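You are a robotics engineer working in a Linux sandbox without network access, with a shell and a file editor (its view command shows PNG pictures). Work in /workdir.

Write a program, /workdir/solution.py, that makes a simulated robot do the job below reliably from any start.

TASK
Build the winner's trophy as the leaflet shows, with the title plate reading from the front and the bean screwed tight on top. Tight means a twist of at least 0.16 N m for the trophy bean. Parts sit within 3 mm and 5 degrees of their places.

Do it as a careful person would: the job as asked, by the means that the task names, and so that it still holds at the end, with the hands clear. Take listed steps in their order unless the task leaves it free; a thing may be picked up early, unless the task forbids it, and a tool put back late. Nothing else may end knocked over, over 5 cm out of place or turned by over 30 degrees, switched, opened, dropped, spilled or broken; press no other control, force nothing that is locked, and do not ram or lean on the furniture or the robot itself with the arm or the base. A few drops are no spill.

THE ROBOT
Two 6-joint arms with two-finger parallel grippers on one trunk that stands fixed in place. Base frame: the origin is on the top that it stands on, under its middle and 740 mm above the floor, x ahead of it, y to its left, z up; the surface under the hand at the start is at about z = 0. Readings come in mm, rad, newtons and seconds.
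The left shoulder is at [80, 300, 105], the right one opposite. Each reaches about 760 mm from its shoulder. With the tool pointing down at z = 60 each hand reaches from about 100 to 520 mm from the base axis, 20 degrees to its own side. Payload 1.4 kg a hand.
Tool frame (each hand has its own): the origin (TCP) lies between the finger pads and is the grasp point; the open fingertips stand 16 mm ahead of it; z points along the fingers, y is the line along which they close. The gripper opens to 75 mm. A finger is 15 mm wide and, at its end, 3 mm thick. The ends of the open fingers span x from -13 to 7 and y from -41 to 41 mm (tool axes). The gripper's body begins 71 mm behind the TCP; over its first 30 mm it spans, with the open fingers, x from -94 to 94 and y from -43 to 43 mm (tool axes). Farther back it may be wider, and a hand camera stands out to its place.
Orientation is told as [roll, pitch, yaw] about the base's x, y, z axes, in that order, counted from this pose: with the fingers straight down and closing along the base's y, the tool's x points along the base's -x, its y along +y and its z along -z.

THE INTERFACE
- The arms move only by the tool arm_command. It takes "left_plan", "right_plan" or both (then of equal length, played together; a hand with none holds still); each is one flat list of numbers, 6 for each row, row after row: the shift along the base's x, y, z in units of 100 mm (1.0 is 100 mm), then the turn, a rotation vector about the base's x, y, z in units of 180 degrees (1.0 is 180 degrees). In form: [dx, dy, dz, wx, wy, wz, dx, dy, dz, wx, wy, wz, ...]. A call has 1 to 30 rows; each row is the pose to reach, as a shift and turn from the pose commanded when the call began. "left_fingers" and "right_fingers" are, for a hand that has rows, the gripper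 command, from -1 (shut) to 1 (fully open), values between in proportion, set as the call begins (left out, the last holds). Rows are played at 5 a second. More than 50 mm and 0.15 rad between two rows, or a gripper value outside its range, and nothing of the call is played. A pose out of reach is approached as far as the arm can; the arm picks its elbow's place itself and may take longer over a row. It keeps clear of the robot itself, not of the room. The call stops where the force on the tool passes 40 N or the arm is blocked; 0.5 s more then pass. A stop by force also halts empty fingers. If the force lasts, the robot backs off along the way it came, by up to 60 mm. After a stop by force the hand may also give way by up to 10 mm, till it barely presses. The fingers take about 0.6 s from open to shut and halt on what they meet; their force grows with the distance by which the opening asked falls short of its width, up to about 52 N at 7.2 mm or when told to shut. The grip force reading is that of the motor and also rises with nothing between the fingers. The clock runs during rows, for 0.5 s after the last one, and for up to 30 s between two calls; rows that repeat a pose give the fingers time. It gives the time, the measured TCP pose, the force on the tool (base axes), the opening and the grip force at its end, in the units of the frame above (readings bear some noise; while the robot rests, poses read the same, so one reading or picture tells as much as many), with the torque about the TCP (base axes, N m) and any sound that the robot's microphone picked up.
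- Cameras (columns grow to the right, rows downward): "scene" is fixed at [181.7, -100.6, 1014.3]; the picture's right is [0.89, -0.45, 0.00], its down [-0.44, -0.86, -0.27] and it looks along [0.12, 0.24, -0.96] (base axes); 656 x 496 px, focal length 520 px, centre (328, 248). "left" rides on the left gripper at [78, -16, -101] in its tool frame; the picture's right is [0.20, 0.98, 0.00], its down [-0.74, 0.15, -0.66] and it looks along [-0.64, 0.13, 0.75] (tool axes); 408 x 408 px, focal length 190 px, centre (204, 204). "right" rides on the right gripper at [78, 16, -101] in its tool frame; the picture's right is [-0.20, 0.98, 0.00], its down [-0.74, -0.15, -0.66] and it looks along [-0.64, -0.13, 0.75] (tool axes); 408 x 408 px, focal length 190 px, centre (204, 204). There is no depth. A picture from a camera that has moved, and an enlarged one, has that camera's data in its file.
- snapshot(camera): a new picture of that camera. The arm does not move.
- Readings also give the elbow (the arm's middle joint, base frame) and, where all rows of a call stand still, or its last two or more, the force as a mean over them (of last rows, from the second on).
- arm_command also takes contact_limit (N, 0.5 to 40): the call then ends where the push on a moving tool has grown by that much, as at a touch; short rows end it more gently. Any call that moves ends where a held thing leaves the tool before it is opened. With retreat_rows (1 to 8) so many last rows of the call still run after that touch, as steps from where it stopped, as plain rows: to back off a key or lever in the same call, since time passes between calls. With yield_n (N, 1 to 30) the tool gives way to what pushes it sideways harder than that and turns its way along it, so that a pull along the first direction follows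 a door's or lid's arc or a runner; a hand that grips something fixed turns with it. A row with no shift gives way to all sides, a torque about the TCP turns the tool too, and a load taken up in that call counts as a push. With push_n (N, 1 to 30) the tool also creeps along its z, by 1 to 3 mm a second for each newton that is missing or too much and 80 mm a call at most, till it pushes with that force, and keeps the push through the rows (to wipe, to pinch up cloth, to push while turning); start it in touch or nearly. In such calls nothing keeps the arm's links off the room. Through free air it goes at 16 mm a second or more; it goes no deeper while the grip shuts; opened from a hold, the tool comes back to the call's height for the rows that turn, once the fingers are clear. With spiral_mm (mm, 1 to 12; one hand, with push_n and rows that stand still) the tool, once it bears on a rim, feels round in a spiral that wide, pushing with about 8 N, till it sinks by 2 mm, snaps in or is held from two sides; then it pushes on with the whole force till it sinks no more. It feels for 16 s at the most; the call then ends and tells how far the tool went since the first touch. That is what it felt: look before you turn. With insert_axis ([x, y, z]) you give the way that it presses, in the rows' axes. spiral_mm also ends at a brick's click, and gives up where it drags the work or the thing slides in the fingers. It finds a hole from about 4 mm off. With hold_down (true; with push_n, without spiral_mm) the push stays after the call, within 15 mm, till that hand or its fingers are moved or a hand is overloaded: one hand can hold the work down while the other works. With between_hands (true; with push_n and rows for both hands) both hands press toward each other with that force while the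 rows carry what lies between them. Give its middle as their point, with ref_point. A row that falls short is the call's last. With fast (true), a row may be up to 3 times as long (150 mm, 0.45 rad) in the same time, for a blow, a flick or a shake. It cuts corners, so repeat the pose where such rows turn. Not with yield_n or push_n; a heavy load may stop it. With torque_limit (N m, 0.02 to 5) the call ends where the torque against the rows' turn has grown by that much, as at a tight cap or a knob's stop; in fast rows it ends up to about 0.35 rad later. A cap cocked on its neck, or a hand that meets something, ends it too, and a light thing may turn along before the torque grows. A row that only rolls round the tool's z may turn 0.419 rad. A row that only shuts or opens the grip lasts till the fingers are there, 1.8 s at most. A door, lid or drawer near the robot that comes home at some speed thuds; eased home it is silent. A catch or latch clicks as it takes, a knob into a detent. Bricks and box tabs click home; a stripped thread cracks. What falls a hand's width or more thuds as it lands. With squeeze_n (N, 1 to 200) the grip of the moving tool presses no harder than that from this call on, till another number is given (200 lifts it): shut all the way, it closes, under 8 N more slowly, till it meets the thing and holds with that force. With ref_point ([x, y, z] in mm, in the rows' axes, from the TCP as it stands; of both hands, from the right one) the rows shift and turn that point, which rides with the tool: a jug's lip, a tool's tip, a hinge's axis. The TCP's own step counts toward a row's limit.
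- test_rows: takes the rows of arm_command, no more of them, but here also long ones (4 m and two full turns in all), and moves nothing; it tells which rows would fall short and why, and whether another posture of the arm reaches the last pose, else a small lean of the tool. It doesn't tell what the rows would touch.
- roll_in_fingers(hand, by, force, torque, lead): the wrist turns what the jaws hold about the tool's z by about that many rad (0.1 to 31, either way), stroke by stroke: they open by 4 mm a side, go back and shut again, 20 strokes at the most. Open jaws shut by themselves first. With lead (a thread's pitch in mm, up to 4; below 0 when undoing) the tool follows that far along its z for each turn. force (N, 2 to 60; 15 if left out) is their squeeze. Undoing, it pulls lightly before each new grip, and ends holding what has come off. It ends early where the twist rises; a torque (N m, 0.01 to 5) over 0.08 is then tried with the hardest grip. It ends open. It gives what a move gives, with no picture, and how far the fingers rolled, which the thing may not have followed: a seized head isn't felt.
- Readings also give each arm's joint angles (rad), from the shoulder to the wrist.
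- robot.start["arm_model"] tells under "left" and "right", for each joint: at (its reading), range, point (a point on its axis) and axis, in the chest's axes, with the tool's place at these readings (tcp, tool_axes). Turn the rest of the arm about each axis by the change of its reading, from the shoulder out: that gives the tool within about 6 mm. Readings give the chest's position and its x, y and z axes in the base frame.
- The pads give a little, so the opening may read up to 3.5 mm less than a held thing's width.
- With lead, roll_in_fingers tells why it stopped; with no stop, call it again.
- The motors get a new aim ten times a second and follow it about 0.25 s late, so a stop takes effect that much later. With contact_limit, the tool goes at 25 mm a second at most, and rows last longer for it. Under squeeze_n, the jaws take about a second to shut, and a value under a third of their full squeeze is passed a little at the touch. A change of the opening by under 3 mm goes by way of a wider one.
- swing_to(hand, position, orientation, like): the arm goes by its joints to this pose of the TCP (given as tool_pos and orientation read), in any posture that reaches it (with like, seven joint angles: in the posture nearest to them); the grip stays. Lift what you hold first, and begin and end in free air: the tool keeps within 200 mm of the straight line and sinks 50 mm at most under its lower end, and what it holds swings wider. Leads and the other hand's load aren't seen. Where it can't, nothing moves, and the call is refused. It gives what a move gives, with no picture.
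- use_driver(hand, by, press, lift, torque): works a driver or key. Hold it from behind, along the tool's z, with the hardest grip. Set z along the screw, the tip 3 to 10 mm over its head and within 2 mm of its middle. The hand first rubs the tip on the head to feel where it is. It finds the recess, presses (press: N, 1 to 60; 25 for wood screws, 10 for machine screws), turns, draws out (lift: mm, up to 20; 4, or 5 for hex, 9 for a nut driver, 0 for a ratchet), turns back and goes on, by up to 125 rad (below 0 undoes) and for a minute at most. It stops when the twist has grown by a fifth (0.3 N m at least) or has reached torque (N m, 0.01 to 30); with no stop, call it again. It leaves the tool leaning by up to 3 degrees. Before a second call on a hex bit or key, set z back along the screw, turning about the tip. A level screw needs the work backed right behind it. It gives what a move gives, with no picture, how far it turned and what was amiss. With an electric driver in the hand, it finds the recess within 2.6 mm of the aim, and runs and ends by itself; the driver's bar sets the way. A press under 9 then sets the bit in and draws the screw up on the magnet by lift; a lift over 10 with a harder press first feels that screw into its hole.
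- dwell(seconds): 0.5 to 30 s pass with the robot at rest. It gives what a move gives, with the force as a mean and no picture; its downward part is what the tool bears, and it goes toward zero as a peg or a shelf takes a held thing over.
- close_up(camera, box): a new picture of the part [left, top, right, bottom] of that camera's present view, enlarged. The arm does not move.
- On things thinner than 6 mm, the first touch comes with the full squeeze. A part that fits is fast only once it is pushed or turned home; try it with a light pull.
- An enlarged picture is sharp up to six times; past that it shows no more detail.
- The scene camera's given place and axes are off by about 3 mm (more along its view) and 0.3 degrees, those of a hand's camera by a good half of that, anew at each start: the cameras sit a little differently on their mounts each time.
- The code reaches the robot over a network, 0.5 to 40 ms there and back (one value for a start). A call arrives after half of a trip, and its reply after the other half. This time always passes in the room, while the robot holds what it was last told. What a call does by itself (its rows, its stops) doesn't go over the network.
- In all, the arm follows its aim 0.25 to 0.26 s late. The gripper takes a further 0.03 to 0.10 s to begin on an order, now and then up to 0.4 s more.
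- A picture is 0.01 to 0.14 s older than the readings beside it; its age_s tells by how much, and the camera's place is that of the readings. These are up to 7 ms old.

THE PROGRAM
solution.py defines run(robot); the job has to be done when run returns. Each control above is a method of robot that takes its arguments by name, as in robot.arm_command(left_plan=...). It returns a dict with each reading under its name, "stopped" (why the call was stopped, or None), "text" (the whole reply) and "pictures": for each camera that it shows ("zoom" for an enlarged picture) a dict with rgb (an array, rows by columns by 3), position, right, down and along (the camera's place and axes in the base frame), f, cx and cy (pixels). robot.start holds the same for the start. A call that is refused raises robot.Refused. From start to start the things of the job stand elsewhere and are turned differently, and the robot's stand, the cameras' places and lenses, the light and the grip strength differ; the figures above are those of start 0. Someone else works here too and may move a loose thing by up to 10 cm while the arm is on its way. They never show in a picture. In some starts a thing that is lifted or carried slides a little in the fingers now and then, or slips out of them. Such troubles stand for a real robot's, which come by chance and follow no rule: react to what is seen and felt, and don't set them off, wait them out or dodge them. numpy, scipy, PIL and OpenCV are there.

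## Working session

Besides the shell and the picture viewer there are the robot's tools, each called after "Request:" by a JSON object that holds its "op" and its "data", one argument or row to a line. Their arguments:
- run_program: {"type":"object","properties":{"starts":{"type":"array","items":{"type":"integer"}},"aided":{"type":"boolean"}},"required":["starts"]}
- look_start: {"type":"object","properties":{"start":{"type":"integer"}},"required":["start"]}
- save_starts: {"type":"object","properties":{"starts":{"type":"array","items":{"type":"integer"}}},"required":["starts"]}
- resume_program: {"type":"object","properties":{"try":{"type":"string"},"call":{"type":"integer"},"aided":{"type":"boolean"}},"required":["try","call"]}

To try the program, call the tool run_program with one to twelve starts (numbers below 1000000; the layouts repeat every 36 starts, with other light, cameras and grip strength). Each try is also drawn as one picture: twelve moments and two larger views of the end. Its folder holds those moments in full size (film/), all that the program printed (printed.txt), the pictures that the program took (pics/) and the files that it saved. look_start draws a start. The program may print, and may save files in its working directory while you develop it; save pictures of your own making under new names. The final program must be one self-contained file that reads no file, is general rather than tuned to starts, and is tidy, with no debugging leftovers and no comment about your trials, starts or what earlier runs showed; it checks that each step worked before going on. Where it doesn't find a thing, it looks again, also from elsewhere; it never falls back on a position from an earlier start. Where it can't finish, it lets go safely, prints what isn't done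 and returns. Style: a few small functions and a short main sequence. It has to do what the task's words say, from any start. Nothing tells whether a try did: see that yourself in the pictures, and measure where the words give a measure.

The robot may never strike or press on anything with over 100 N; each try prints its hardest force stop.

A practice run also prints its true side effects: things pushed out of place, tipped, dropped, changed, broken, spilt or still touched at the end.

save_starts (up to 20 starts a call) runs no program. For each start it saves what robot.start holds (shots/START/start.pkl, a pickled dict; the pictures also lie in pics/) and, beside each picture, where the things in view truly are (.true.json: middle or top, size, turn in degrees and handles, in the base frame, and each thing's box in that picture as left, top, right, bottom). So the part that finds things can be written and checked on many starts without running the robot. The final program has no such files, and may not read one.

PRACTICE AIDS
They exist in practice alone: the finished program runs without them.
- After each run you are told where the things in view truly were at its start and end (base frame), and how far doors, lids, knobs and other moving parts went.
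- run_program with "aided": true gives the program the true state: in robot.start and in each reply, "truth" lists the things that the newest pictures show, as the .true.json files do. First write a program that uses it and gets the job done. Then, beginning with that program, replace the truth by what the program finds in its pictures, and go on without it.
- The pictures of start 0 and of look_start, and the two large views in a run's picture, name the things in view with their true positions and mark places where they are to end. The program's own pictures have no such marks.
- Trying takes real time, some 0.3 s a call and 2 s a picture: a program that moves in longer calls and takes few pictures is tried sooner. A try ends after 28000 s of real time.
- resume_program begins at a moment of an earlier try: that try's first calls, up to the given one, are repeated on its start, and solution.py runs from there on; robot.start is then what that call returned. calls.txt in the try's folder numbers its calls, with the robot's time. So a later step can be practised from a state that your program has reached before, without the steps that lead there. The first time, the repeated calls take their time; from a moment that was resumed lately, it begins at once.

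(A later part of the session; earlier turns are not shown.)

```bash
cd /workdir && cat src/k_job.py; cat dev/hooks.py dev/full.py dev/dry.py dev/dryall.sh dev/sub.py dev/lg.py dev/state.sh
```

```text
# ---------------------------------------------------------------- the job

TIGHT = 0.3  # N m: more than is asked, for the joints' friction blurs the reading, but too little to turn the plinth


def fetch_and_place(rig, name):
    """Gets a part onto the trophy; by way of another spot, if no good grip is to be had where it stands."""
    world = rig.world
    for relays in (2, 1, 0):
        search(rig, ["plinth", "rest" if world.parent(name) == "rest" else name])
        hand = world.parent(name)
        if hand in SIDE:
            grip = grip_of(world, name)
        else:
            hand, grip = best_plan(world, name)
            take(rig, hand, name, grip)
        if not relays or name == "plate" or best_way_down(world, hand, name, grip)[0] < best_hand(world, name)[0] + 20 + 10 * (name == "cup"):
            return put_in_place(rig, hand, name, grip)
        stand_down(rig, hand, name)


def inspect(rig, name):
    """Measures a part in its place, from more and more sides till it has been seen well. Tells whether it was."""
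    world, sightings = rig.world, 0
    world.loosen(name, spread((0.3, 2, 2), (2, 1, 0)) if name == "plate" else spread((0, 0, 1.5), (0, 0, 4)))
    point = carry(world.frame(name), HEIGHT[name] / 2 * Z)
    below = [part for part in ORDER if SEAT[part] < SEAT[name]][-1:]
    for skip, hand in itertools.product((None, 0, 9, 27), SIDE):
        if skip is not None:
            choices = itertools.islice(lookouts(world, hand, point, (230, 280, 340), (50, 35, 65)), skip, None)
            if not any(visit(rig, hand, joints) for joints in itertools.islice(choices, 3)):
                continue
        world.loosen("plinth", spread((0.2, 0.2, 0), (0, 0, 0.1)))
        sightings += name in rig.measure(hand, "plinth", carry(inv(world.frame("plinth")), point), 60, below + [name], 0.55)
        turn_doubt = np.sqrt(world.cov.diagonal()[world.slots[name][5]])
        note('inspect',name,hand,skip,sightings,miss(world,name)+(0,0,MOUTH[name]-SEAT[name]),'yaw %.1f sd %.1f'%(turn_in_place(world,name)*57.3,turn_doubt*57.3),TRUTH.get(name),TRUTH.get('plinth'))
        if sightings > (name in FINAL_YAW) and (name != "cup" or turn_doubt < radians(1.2)):
            break
    return sightings > 0


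def check_seat(rig, name):
    """Makes sure that a part is in its place. One that is not counts as loose again."""
    world = rig.world
    if not inspect(rig, name):
        lose(world, name)
        raise Trouble(f"the {name} is not seen in its place")
    if name == "plate" and height_of(world, name) > SEAT[name] + 2.2:
        world.put(name, None, world.frame(name), spread(2, 1))
        raise Trouble("the plate sits askew")


def turn_cup(rig):
    """Turns the cup on the rod, stroke by stroke, till its handle points to the right."""
    world = rig.world
    for _ in range(8):
        angle = wrap(FINAL_YAW["cup"] - turn_in_place(world, "cup"))
        if abs(angle) < radians(2):
            return
        hand, tilt, heading, turn = best_stroke(world, angle)
        note('turn cup',hand,angle*57.3,heading*57.3,turn*57.3)
        reach_for(rig, hand, "cup", heading, tilt, heading + turn * np.linspace(0, 1, 4))
        close_on(rig, hand, "cup", grip_on("cup", heading - turn_in_place(world, "cup"), tilt))
        twist(rig, hand, "cup", turn, 0.06)
        open_round(rig, hand, "cup")
        draw_back(rig, hand)
        check_seat(rig, "cup")
    raise Trouble("the cup's handle does not stay to the right")


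def screw_tight(rig):
    """Runs the bean down with a light grip till it meets resistance, then gives it a short stroke with a hard one."""
    world, tilt = rig.world, radians(45)
    hand = max(SIDE, key=lambda hand: np.ptp(swing_range(world, hand, "bean", tilt)))
    low, high = swing_range(world, hand, "bean", tilt)
    reach_for(rig, hand, "bean", (low + high) / 2, tilt, np.linspace(low, high, 5))
    hard, turns = False, 0.0
    while turns < 6:
        swing_round(rig, hand, high)
        close_on(rig, hand, "bean", grip_on("bean", high - turn_in_place(world, "bean"), tilt), 200 if hard else 20)
        if hard:
            stopped = twist(rig, hand, "bean", -0.25, 0.02, torque_limit=TIGHT)
        else:
            stopped = twist(rig, hand, "bean", low - high, torque_limit=0.2)
            turns += (high - low) / (2 * pi)
        note('stroke',hard,stopped,'turned %.0f'%(wrap(high-heading_of(inv(world.frame('plinth'))@world.frame(hand)))*57.3),force(rig,hand),rig.reply[hand+'_moment'],[TRUTH.get(n) and (TRUTH[n]['centre'],TRUTH[n]['yaw'],TRUTH[n]['tilt']) for n in('bean','cup','plinth')])
        open_round(rig, hand, "bean")
        if hard and stopped:
            swing_round(rig, hand, (low + high) / 2)
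            return draw_back(rig, hand)
        hard = stopped or turns > 4.5 and not hard
    raise Trouble("the bean does not get tight")


def finish_off(rig):
    """Tightens the bean, and turns the cup back if that has dragged it along."""
    world = rig.world
    for _ in range(3):
        screw_tight(rig)
        world.loosen("bean", spread((0, 0, 4), (0, 0, 10)))
        check_seat(rig, "bean")
        if height_of(world, "bean") > SEAT["bean"] + 4:
            raise Trouble("the bean jams before it is down")
        if not inspect(rig, "cup") or abs(wrap(FINAL_YAW["cup"] - turn_in_place(world, "cup"))) < radians(4.5):
            return
        turn_cup(rig)
    screw_tight(rig)


def get_clear(rig, hand):
    """After trouble: notes what became of the part in a hand, and takes the hand out into free air."""
    world = rig.world
    for name in world.things(hand):
        rig.fingers(hand, 0, SQUEEZE)
        off = miss(world, name)
        if norm(off[:2]) < 5 and off[2] < dict(plate=-6, bean=-3).get(name, -12):
            open_round(rig, hand, name)
        elif not holds(world, hand, name):
            (book_placed if norm(off[:2]) < 12 else lose)(world, name)
    tool = world.frame(hand)
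    at_rod = norm((tool - over(world, "bean", 0))[:2, 3]) < 45 if "plinth" in world.tree else False
    if world.things(hand):
        rig.line(hand, raised(tool, 40 if at_rod or tool[2, 3] < 90 else 0), step=8, touching=True)
    elif at_rod or tool[2, 3] < 90:
        rig.fingers(hand, min(world.opening[hand] + 30, 75))
        rig.line(hand, standoff(world, hand, tool) if at_rod else raised(tool, 70), step=10)


def retreat(rig):
    """Takes both hands clear and to rest, as far as that can be done."""
    for move in (get_clear, get_clear, lambda rig, hand: rig.travel(hand, rest_posture(hand))):
        for hand in SIDE:
            try:
                move(rig, hand)
            except Trouble as trouble:
                print(f"While drawing back: {trouble}")


def build_in(rig, name):
    """One step of the leaflet, checked, and taken up again after trouble."""
    world = rig.world
    for _ in range(7):
        try:
            if world.parent(name) != "plinth":
                fetch_and_place(rig, name)
            check_seat(rig, name)
            if name == "cup":
                turn_cup(rig)
            if name == "bean":
                finish_off(rig)
            return
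        except NotFound:
            raise
        except Trouble as trouble:
            print(f"Trouble with the {name}: {trouble}")
            note('TROUBLE',name,trouble,TRUTH.get(name))
            retreat(rig)
    raise Trouble(f"the {name} was tried too often")


def run(robot):
    rig, steps = Rig(robot), ["plate", *ORDER, "bean"]
    try:
        survey(rig)
        while steps:
            build_in(rig, steps[0])
            steps.pop(0)
        print("The trophy is built and the bean is tight.")
    except Trouble as trouble:
        print(f"Not done: {', '.join(steps)} ({trouble})")
    retreat(rig)
# ======== development hooks
import pickle, time, traceback
np.set_printoptions(precision=2,suppress=True,linewidth=170)
LOG=[]; NOTES=open('notes.txt','w'); SHOTS=[]; TRUTH={}; NCALL=[0]
def note(*a): print('[%d]'%NCALL[0],*a,file=NOTES,flush=True)
_call=Rig.call
def call(self,control,**k):
    r=_call(self,control,**k); NCALL[0]+=1
    for t in r.get('truth') or []: TRUTH[t['name'].split()[-1]]=t
    e={a:b for a,b in r.items() if a not in('pictures','text')}; e['pics']={c:{a:b for a,b in p.items() if a!='rgb'} for c,p in (r.get('pictures') or {}).items()}
    LOG.append(dict(n=NCALL[0],control=control,args=k,r=e,tree={n:(v[0],self.world.frame(n)) for n,v in self.world.tree.items()} if e['pics'] else None,hands={h:self.world.frame(h) for h in SIDE}))
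    if r.get('stopped'): note('STOPPED',r['stopped'])
    for a in r:
        if 'reach' in a or 'sound' in a or 'heard' in a or 'clear' in a: note('!!',a,r[a])
    return r
Rig.call=call
_fit=fit
def fit(view,name,needed=0.6):
    w=view.world; mid=lambda: carry(w.frame(name),(0,0,HEIGHT.get(name,20)/2)); rel=lambda: carry(inv(w.frame(view.camera)),mid())
    a=rel(); s=_fit(view,name,needed); b=rel()
    if s and needed<=1:
        ray=a/norm(a); d=b-a; LOG[-1].setdefault('fits',[]).append((name,s,s>=needed)); LOG[-1]['after']={n:(v[0],w.frame(n)) for n,v in w.tree.items()}
        note('   fit',view.camera[:-7],name,'share %.2f side %.1f depth %.1f (d %.0f f %.0f)'%(s,norm(d-ray*(d@ray)),d@ray,norm(a),view.focal))
        if not hasattr(view,'im'): view.im=view.rgb.copy(); SHOTS.append((NCALL[0],view.im))
        sp,_=outline(view,name,9)
        for p in view.project(carry(w.frame(name),sp))[0]: cv2.circle(view.im,(int(p[0]*16-8),int(p[1]*16-8)),16,(0,255,0) if s>=needed else (255,0,0),-1,cv2.LINE_AA,4)
    return s
def put_truth(w,T,sp=spread((4,4,.1),(.1,.1,3))):
    for n,t in T.items():
        yaw=radians(t['yaw']+(90 if n in('plinth','plate','rest','leaflet') else 0)); F=pose([*t['centre'][:2],8 if n=='plate' else 0],yaw*Z)
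        w.put(n,None,F@pose(-10*X) if n=='cup' else F,sp); w.found.add(n)
    if 'rest' in T: w.put('plate','rest',pose(8*Z),spread((.3,.7,.2),(.1,1,.2)))
def finish(robot):
    st={a:b for a,b in robot.start.items() if a!='pictures'}; st['pictures']=robot.start['pictures']
    pickle.dump(dict(start=st,log=LOG,shots=[(n,cv2.imencode('.jpg',im[...,::-1],[1,88])[1]) for n,im in SHOTS]),open('log.pkl','wb'))
DEBUG=True
def force(rig,h): return np.array(rig.reply.get(h+'_mean force',rig.reply[h+'_contact_force']))
STATES={}
def save_state(rig,tag):
    rig.play('left',[rig.drives['left'].aim],touching=True)
    d=dict(world=rig.world.__dict__,drives={h:d.__dict__ for h,d in rig.drives.items()},n=NCALL[0],truth=dict(TRUTH),lenses={k:dict(rgb=np.zeros((*v.size[::-1],3),np.uint8),f=v.focal,cx=v.centre[0],cy=v.centre[1]) for k,v in rig.lenses.items()},extra={k:v for k,v in rig.__dict__.items() if k not in('robot','reply','world','drives','lenses')})
    import zlib; open('state_%s_%d.pkl'%(tag,NCALL[0]),'wb').write(zlib.compress(pickle.dumps(d))); note('SAVED',tag,rig.reply['time'])
def load_state(robot):
    import zlib,base64; d=pickle.loads(zlib.decompress(base64.b64decode(STATE))); rig=Rig.__new__(Rig); rig.robot,rig.reply=robot,robot.start
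    rig.world=World.__new__(World); rig.world.__dict__.update(d['world']); rig.drives={}
    for h,v in d['drives'].items(): rig.drives[h]=Drive.__new__(Drive); rig.drives[h].__dict__.update(v)
    rig.lenses={k:View(rig.world,k,p) for k,p in d['lenses'].items()}; NCALL[0]=d['n']; TRUTH.update(d['truth']); rig.__dict__.update(d['extra'])
    note('RESUMED',robot.start['time'],[np.abs(World(dict(robot.start,pictures={c:dict(position=[0,0,0],right=X,down=Y,along=Z) for c in('left','right','scene')})).motors[h]-rig.world.motors[h]).max() for h in SIDE]); return rig
def guarded(body):
    def run(robot):
        for t in robot.start.get('truth') or []: TRUTH[t['name'].split()[-1]]=t
        try: body(robot)
        except Exception: traceback.print_exc(limit=-4)
        finally: finish(robot)
    return run
_build_in=build_in; _survey=survey
def errs(w):
    out=[]
    for n,t in TRUTH.items():
        if n in w.found and not w.parent(n) and n in TINTS:
            yaw=radians(t['yaw']+(90 if n in('plinth','plate','rest','leaflet') else 0)); F=pose([*t['centre'][:2],0],yaw*Z); F=F@pose(-10*X) if n=='cup' else F
            out.append('%s(%.0f%s)'%(n,norm((w.frame(n)-F)[:2,3]),'/%.0f'%(wrap(yaw_of(w.frame(n))-yaw)*57.3) if n in FIRST_YAWS else ''))
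    return ' '.join(out)
def survey(rig):
    _survey(rig); note('SURVEYED',errs(rig.world),'wall %.0f'%(time.time()-T0)); save_state(rig,'survey')
def build_in(rig,name):
    _build_in(rig,name); note('DONE',name,'wall %.0f'%(time.time()-T0)); save_state(rig,name)
_look_round=look_round
def look_round(rig,camera):
    r=_look_round(rig,camera); note('ROUND',camera,sorted(r),'| hunches',{k:np.round(v[1][:2]).tolist() for k,v in rig.world.hunches.items() if k not in rig.world.found},'|',errs(rig.world)); return r
T0=time.time()
run=guarded(run)
"""kinematic dry run of solution.py's steps: python dev/dry.py N [N ...]"""
import sys,pickle,time,os,glob,traceback; sys.path.insert(0,'/workdir/dev')
import numpy as np
from layouts import layout
np.set_printoptions(precision=2,suppress=True,linewidth=170)
G={}; exec(compile(open('/workdir/dev/lib.py').read(),'/workdir/dev/lib.py','exec'),G); globals().update({k:v for k,v in G.items() if not k.startswith('__')})
VERB=os.environ.get('V'); EV=[]
G.update(note=lambda *a: print(*a) if VERB else None,force=lambda *a:0,TRUTH={},print=lambda *a: EV.append('P:'+str(a[0])),DEBUG=False)
def fit(view,name,needed=.6):
    return .9 if len(outline(view,name)[0])>=12 else 0.
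G['fit']=fit
class Dry:
    class Refused(Exception): pass
    def __init__(s,n):
        s.start=pickle.load(open(f'/workdir/shots/{n}/start.pkl','rb')); s.r={k:v for k,v in s.start.items() if k!='pictures'}; s.t=0; s.pics=0; s.turn=0; s.calls=0; s.worst=(99,)
    def arm_command(s,**k):
        h='left' if 'left_plan' in k else 'right'; rig=s.rig; w=rig.world; rows=np.reshape(k[h+'_plan'],(-1,6)); assert len(rows)<=30; s.t+=len(rows)*.2+.5; s.calls+=1
        old=s.r[h+'_joint angles']; q=rig.drives[h].aim+rig.drives[h].lead*BACKLASH; d=SIDE[h]; s.r[h+'_joint angles']=[-d*q[0],q[1],0,q[2],q[3],d*q[4]+pi/2,-d*q[5]]
        if h+'_fingers' in k:
            o=(k[h+'_fingers']+1)*37.5
            if o==0:
                n=min((n for n in GRIPS if n in w.tree),key=lambda n:norm(carry(w.frame(n),(0,0,GRIPS[n][1]+8))-w.frame(h)[:3,3])); o=GRIPS[n][0]-1
            s.r[h+'_opening']=o
        s.r['stopped']=None
        if 'torque_limit' in k:
            s.turn+=1
            if s.turn>1: s.r['stopped']='torque'; s.r[h+'_joint angles']=old
        return dict(s.r)
    def snapshot(s,camera): s.pics+=1; return dict(pictures={camera:s.start['pictures'][camera]})
    def close_up(s,camera,box):
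        p=s.start['pictures'][camera]; k=p['rgb'].shape[1]/(box[2]-box[0]); s.pics+=1
        return dict(pictures={'zoom':dict(p,f=p['f']*k,cx=(p['cx']-box[0])*k,cy=(p['cy']-box[1])*k)})
def put_truth(w,T,sp=spread((1,1,.1),(.1,.1,1))):
    for n,t in T.items():
        yaw=radians(t['yaw']+(90 if n in('plinth','plate','rest','leaflet') else 0)); F=pose([*t['centre'][:2],8 if n=='plate' else 0],yaw*Z)
        w.put(n,None,F@pose(-10*X) if n=='cup' else F,sp); w.found.add(n)
    if 'rest' in T: w.put('plate','rest',pose(8*Z),spread((.3,.7,.2),(.1,1,.2)))
CUR=['']
def logged(fn,text):
    f=G[fn]
    def g(*a,**k):
        t=text(*a,**k)
        if t: EV.append(t)
        return f(*a,**k)
    G[fn]=g
logged('stand_down',lambda rig,h,n:'relay:'+n); logged('best_stroke',lambda w,a:'cupturn%.0f'%(a*57.3))
logged('lower',lambda rig,h,n,yaw,way:way[-1][0]-SEAT[n]>12 and 'high:%s/%.0f'%(n,way[-1][0]-SEAT[n]))
logged('visit',lambda rig,h,j:'visit:'+CUR[0])
_p=Rig.play
def play(s,hand,way,*a,**k):
    w=s.world
    if not k.get('touching') and not a and sys._getframe(1).f_code.co_name=='travel':
        sp=Space(w,hand,floor=0); m=min(sp.room(j) for x,y in zip([w.joints[hand],*way],way) for j in in_steps(hand,x,y))
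        if m<6:
            j=min((j for x,y in zip([w.joints[hand],*way],way) for j in in_steps(hand,x,y)),key=sp.room); fr=w.links(hand,j); hb=hand_bodies(hand,fr[6],sp.opening); L=link_bodies(fr)
            c={n:clearance(hb+L[1:],w.bodies([n])) for n in w.things() if w.parent(n)!=hand}; c['self']=clearance(hb,L[:2])-7; c['other']=clearance(hb+L[1:],sp.other)-14
            EV.append('tight:%s/%.0f(%s,%s,start %.0f end %.0f)'%(CUR[0],m,min(c,key=c.get),sys._getframe(2).f_code.co_name,sp.room(w.joints[hand]),sp.room(way[-1])))
    return _p(s,hand,way,*a,**k)
Rig.play=play
def setup(n):
    r=Dry(n); rig=r.rig=Rig(r); w=rig.world; put_truth(w,layout(n))
    w.found.add('leaflet')
    for h in SIDE: rise(rig,h)
    return r,rig
if __name__=='__main__':
  for n in map(int,sys.argv[1:]):
    t0=time.time(); EV.clear(); r,rig=setup(n); w=rig.world
    for name in ['plate']+ORDER+['bean']:
        CUR[0]=name
        try:
            if name not in w.tree: raise Trouble('unknown')
            build_in(rig,name)
        except Exception as e:
            tb=traceback.extract_tb(e.__traceback__); EV.append('FAIL:%s:%s@%s'%(name,e,'>'.join(f.name for f in tb[1:5])))
            if VERB: traceback.print_exc()
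            w.put(name,'plinth',inv(w.frame('plinth'))@over(w,name,SEAT[name],FINAL_YAW.get(name,0)),spread(1,1))
            for h in SIDE: rig.play(h,[rest_posture(h)])
    print(n,'sim %.0fs calls %d pics %d cpu %.0fs'%(r.t,r.calls,r.pics,time.time()-t0),' '.join(dict.fromkeys(EV)),flush=True)
#!/bin/bash
cd /workdir; export OMP_NUM_THREADS=1; cat src/[a-z]_*.py > dev/lib.py
timeout 1200 python dev/dry.py $(seq 0 2 35) > tmp/d0.txt 2>&1 & timeout 1200 python dev/dry.py $(seq 1 2 35) > tmp/d1.txt 2>&1; wait; cat tmp/d0.txt tmp/d1.txt | sort -n
def sub(p,*pairs):
    s=open(p).read()
    for a,b in zip(pairs[::2],pairs[1::2]):
        assert s.count(a)==1,(p,a,s.count(a)); s=s.replace(a,b)
    open(p,'w').write(s)
import pickle,sys,numpy as np,glob; sys.path.insert(0,'/workdir/dev')
G={}; exec(compile(open('/workdir/dev/lib.py').read(),'/workdir/dev/lib.py','exec'),G); globals().update({k:v for k,v in G.items() if not k.startswith('__')})
np.set_printoptions(precision=2,suppress=True,linewidth=170)
def log(s,r='*'): return pickle.load(open(sorted(glob.glob(f'/workdir/runs/{r}_start{s}/log.pkl'))[-1],'rb'))
def mot(r,h):
    s=SIDE[h]; a=r[h+'_joint angles']; return np.array([-s*a[0],a[1],a[3],a[4],s*(a[5]-pi/2),-s*a[6]])
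def show(s,a,b):
    for e in log(s)['log'][a-1:b]:
        r=e['r']; h=next((h for h in SIDE if h+'_plan' in e['args']),None)
        if h: T=tool_reading(r,h); print(e['n'],'t %.1f'%r['time'],h,len(e['args'][h+'_plan'])//6,'rows',T[:3,3],'hd %.0f tilt %.0f'%(heading_of(T)*57.3,tilt_of(T)*57.3),mot(r,h),'open %.1f'%r[h+'_opening'],[(k,v) for k,v in r.items() if 'reach' in k or k in('heard','stopped') and v])
        else: print(e['n'],e['control'],e['args'].get('camera'))
if __name__=='__main__': show(*map(int,sys.argv[1:4]))
#!/bin/bash
# usage: state.sh path/to/state.pkl -> dev/state.py
echo "STATE='$(base64 -w0 $1)'" > /workdir/dev/state.py
```

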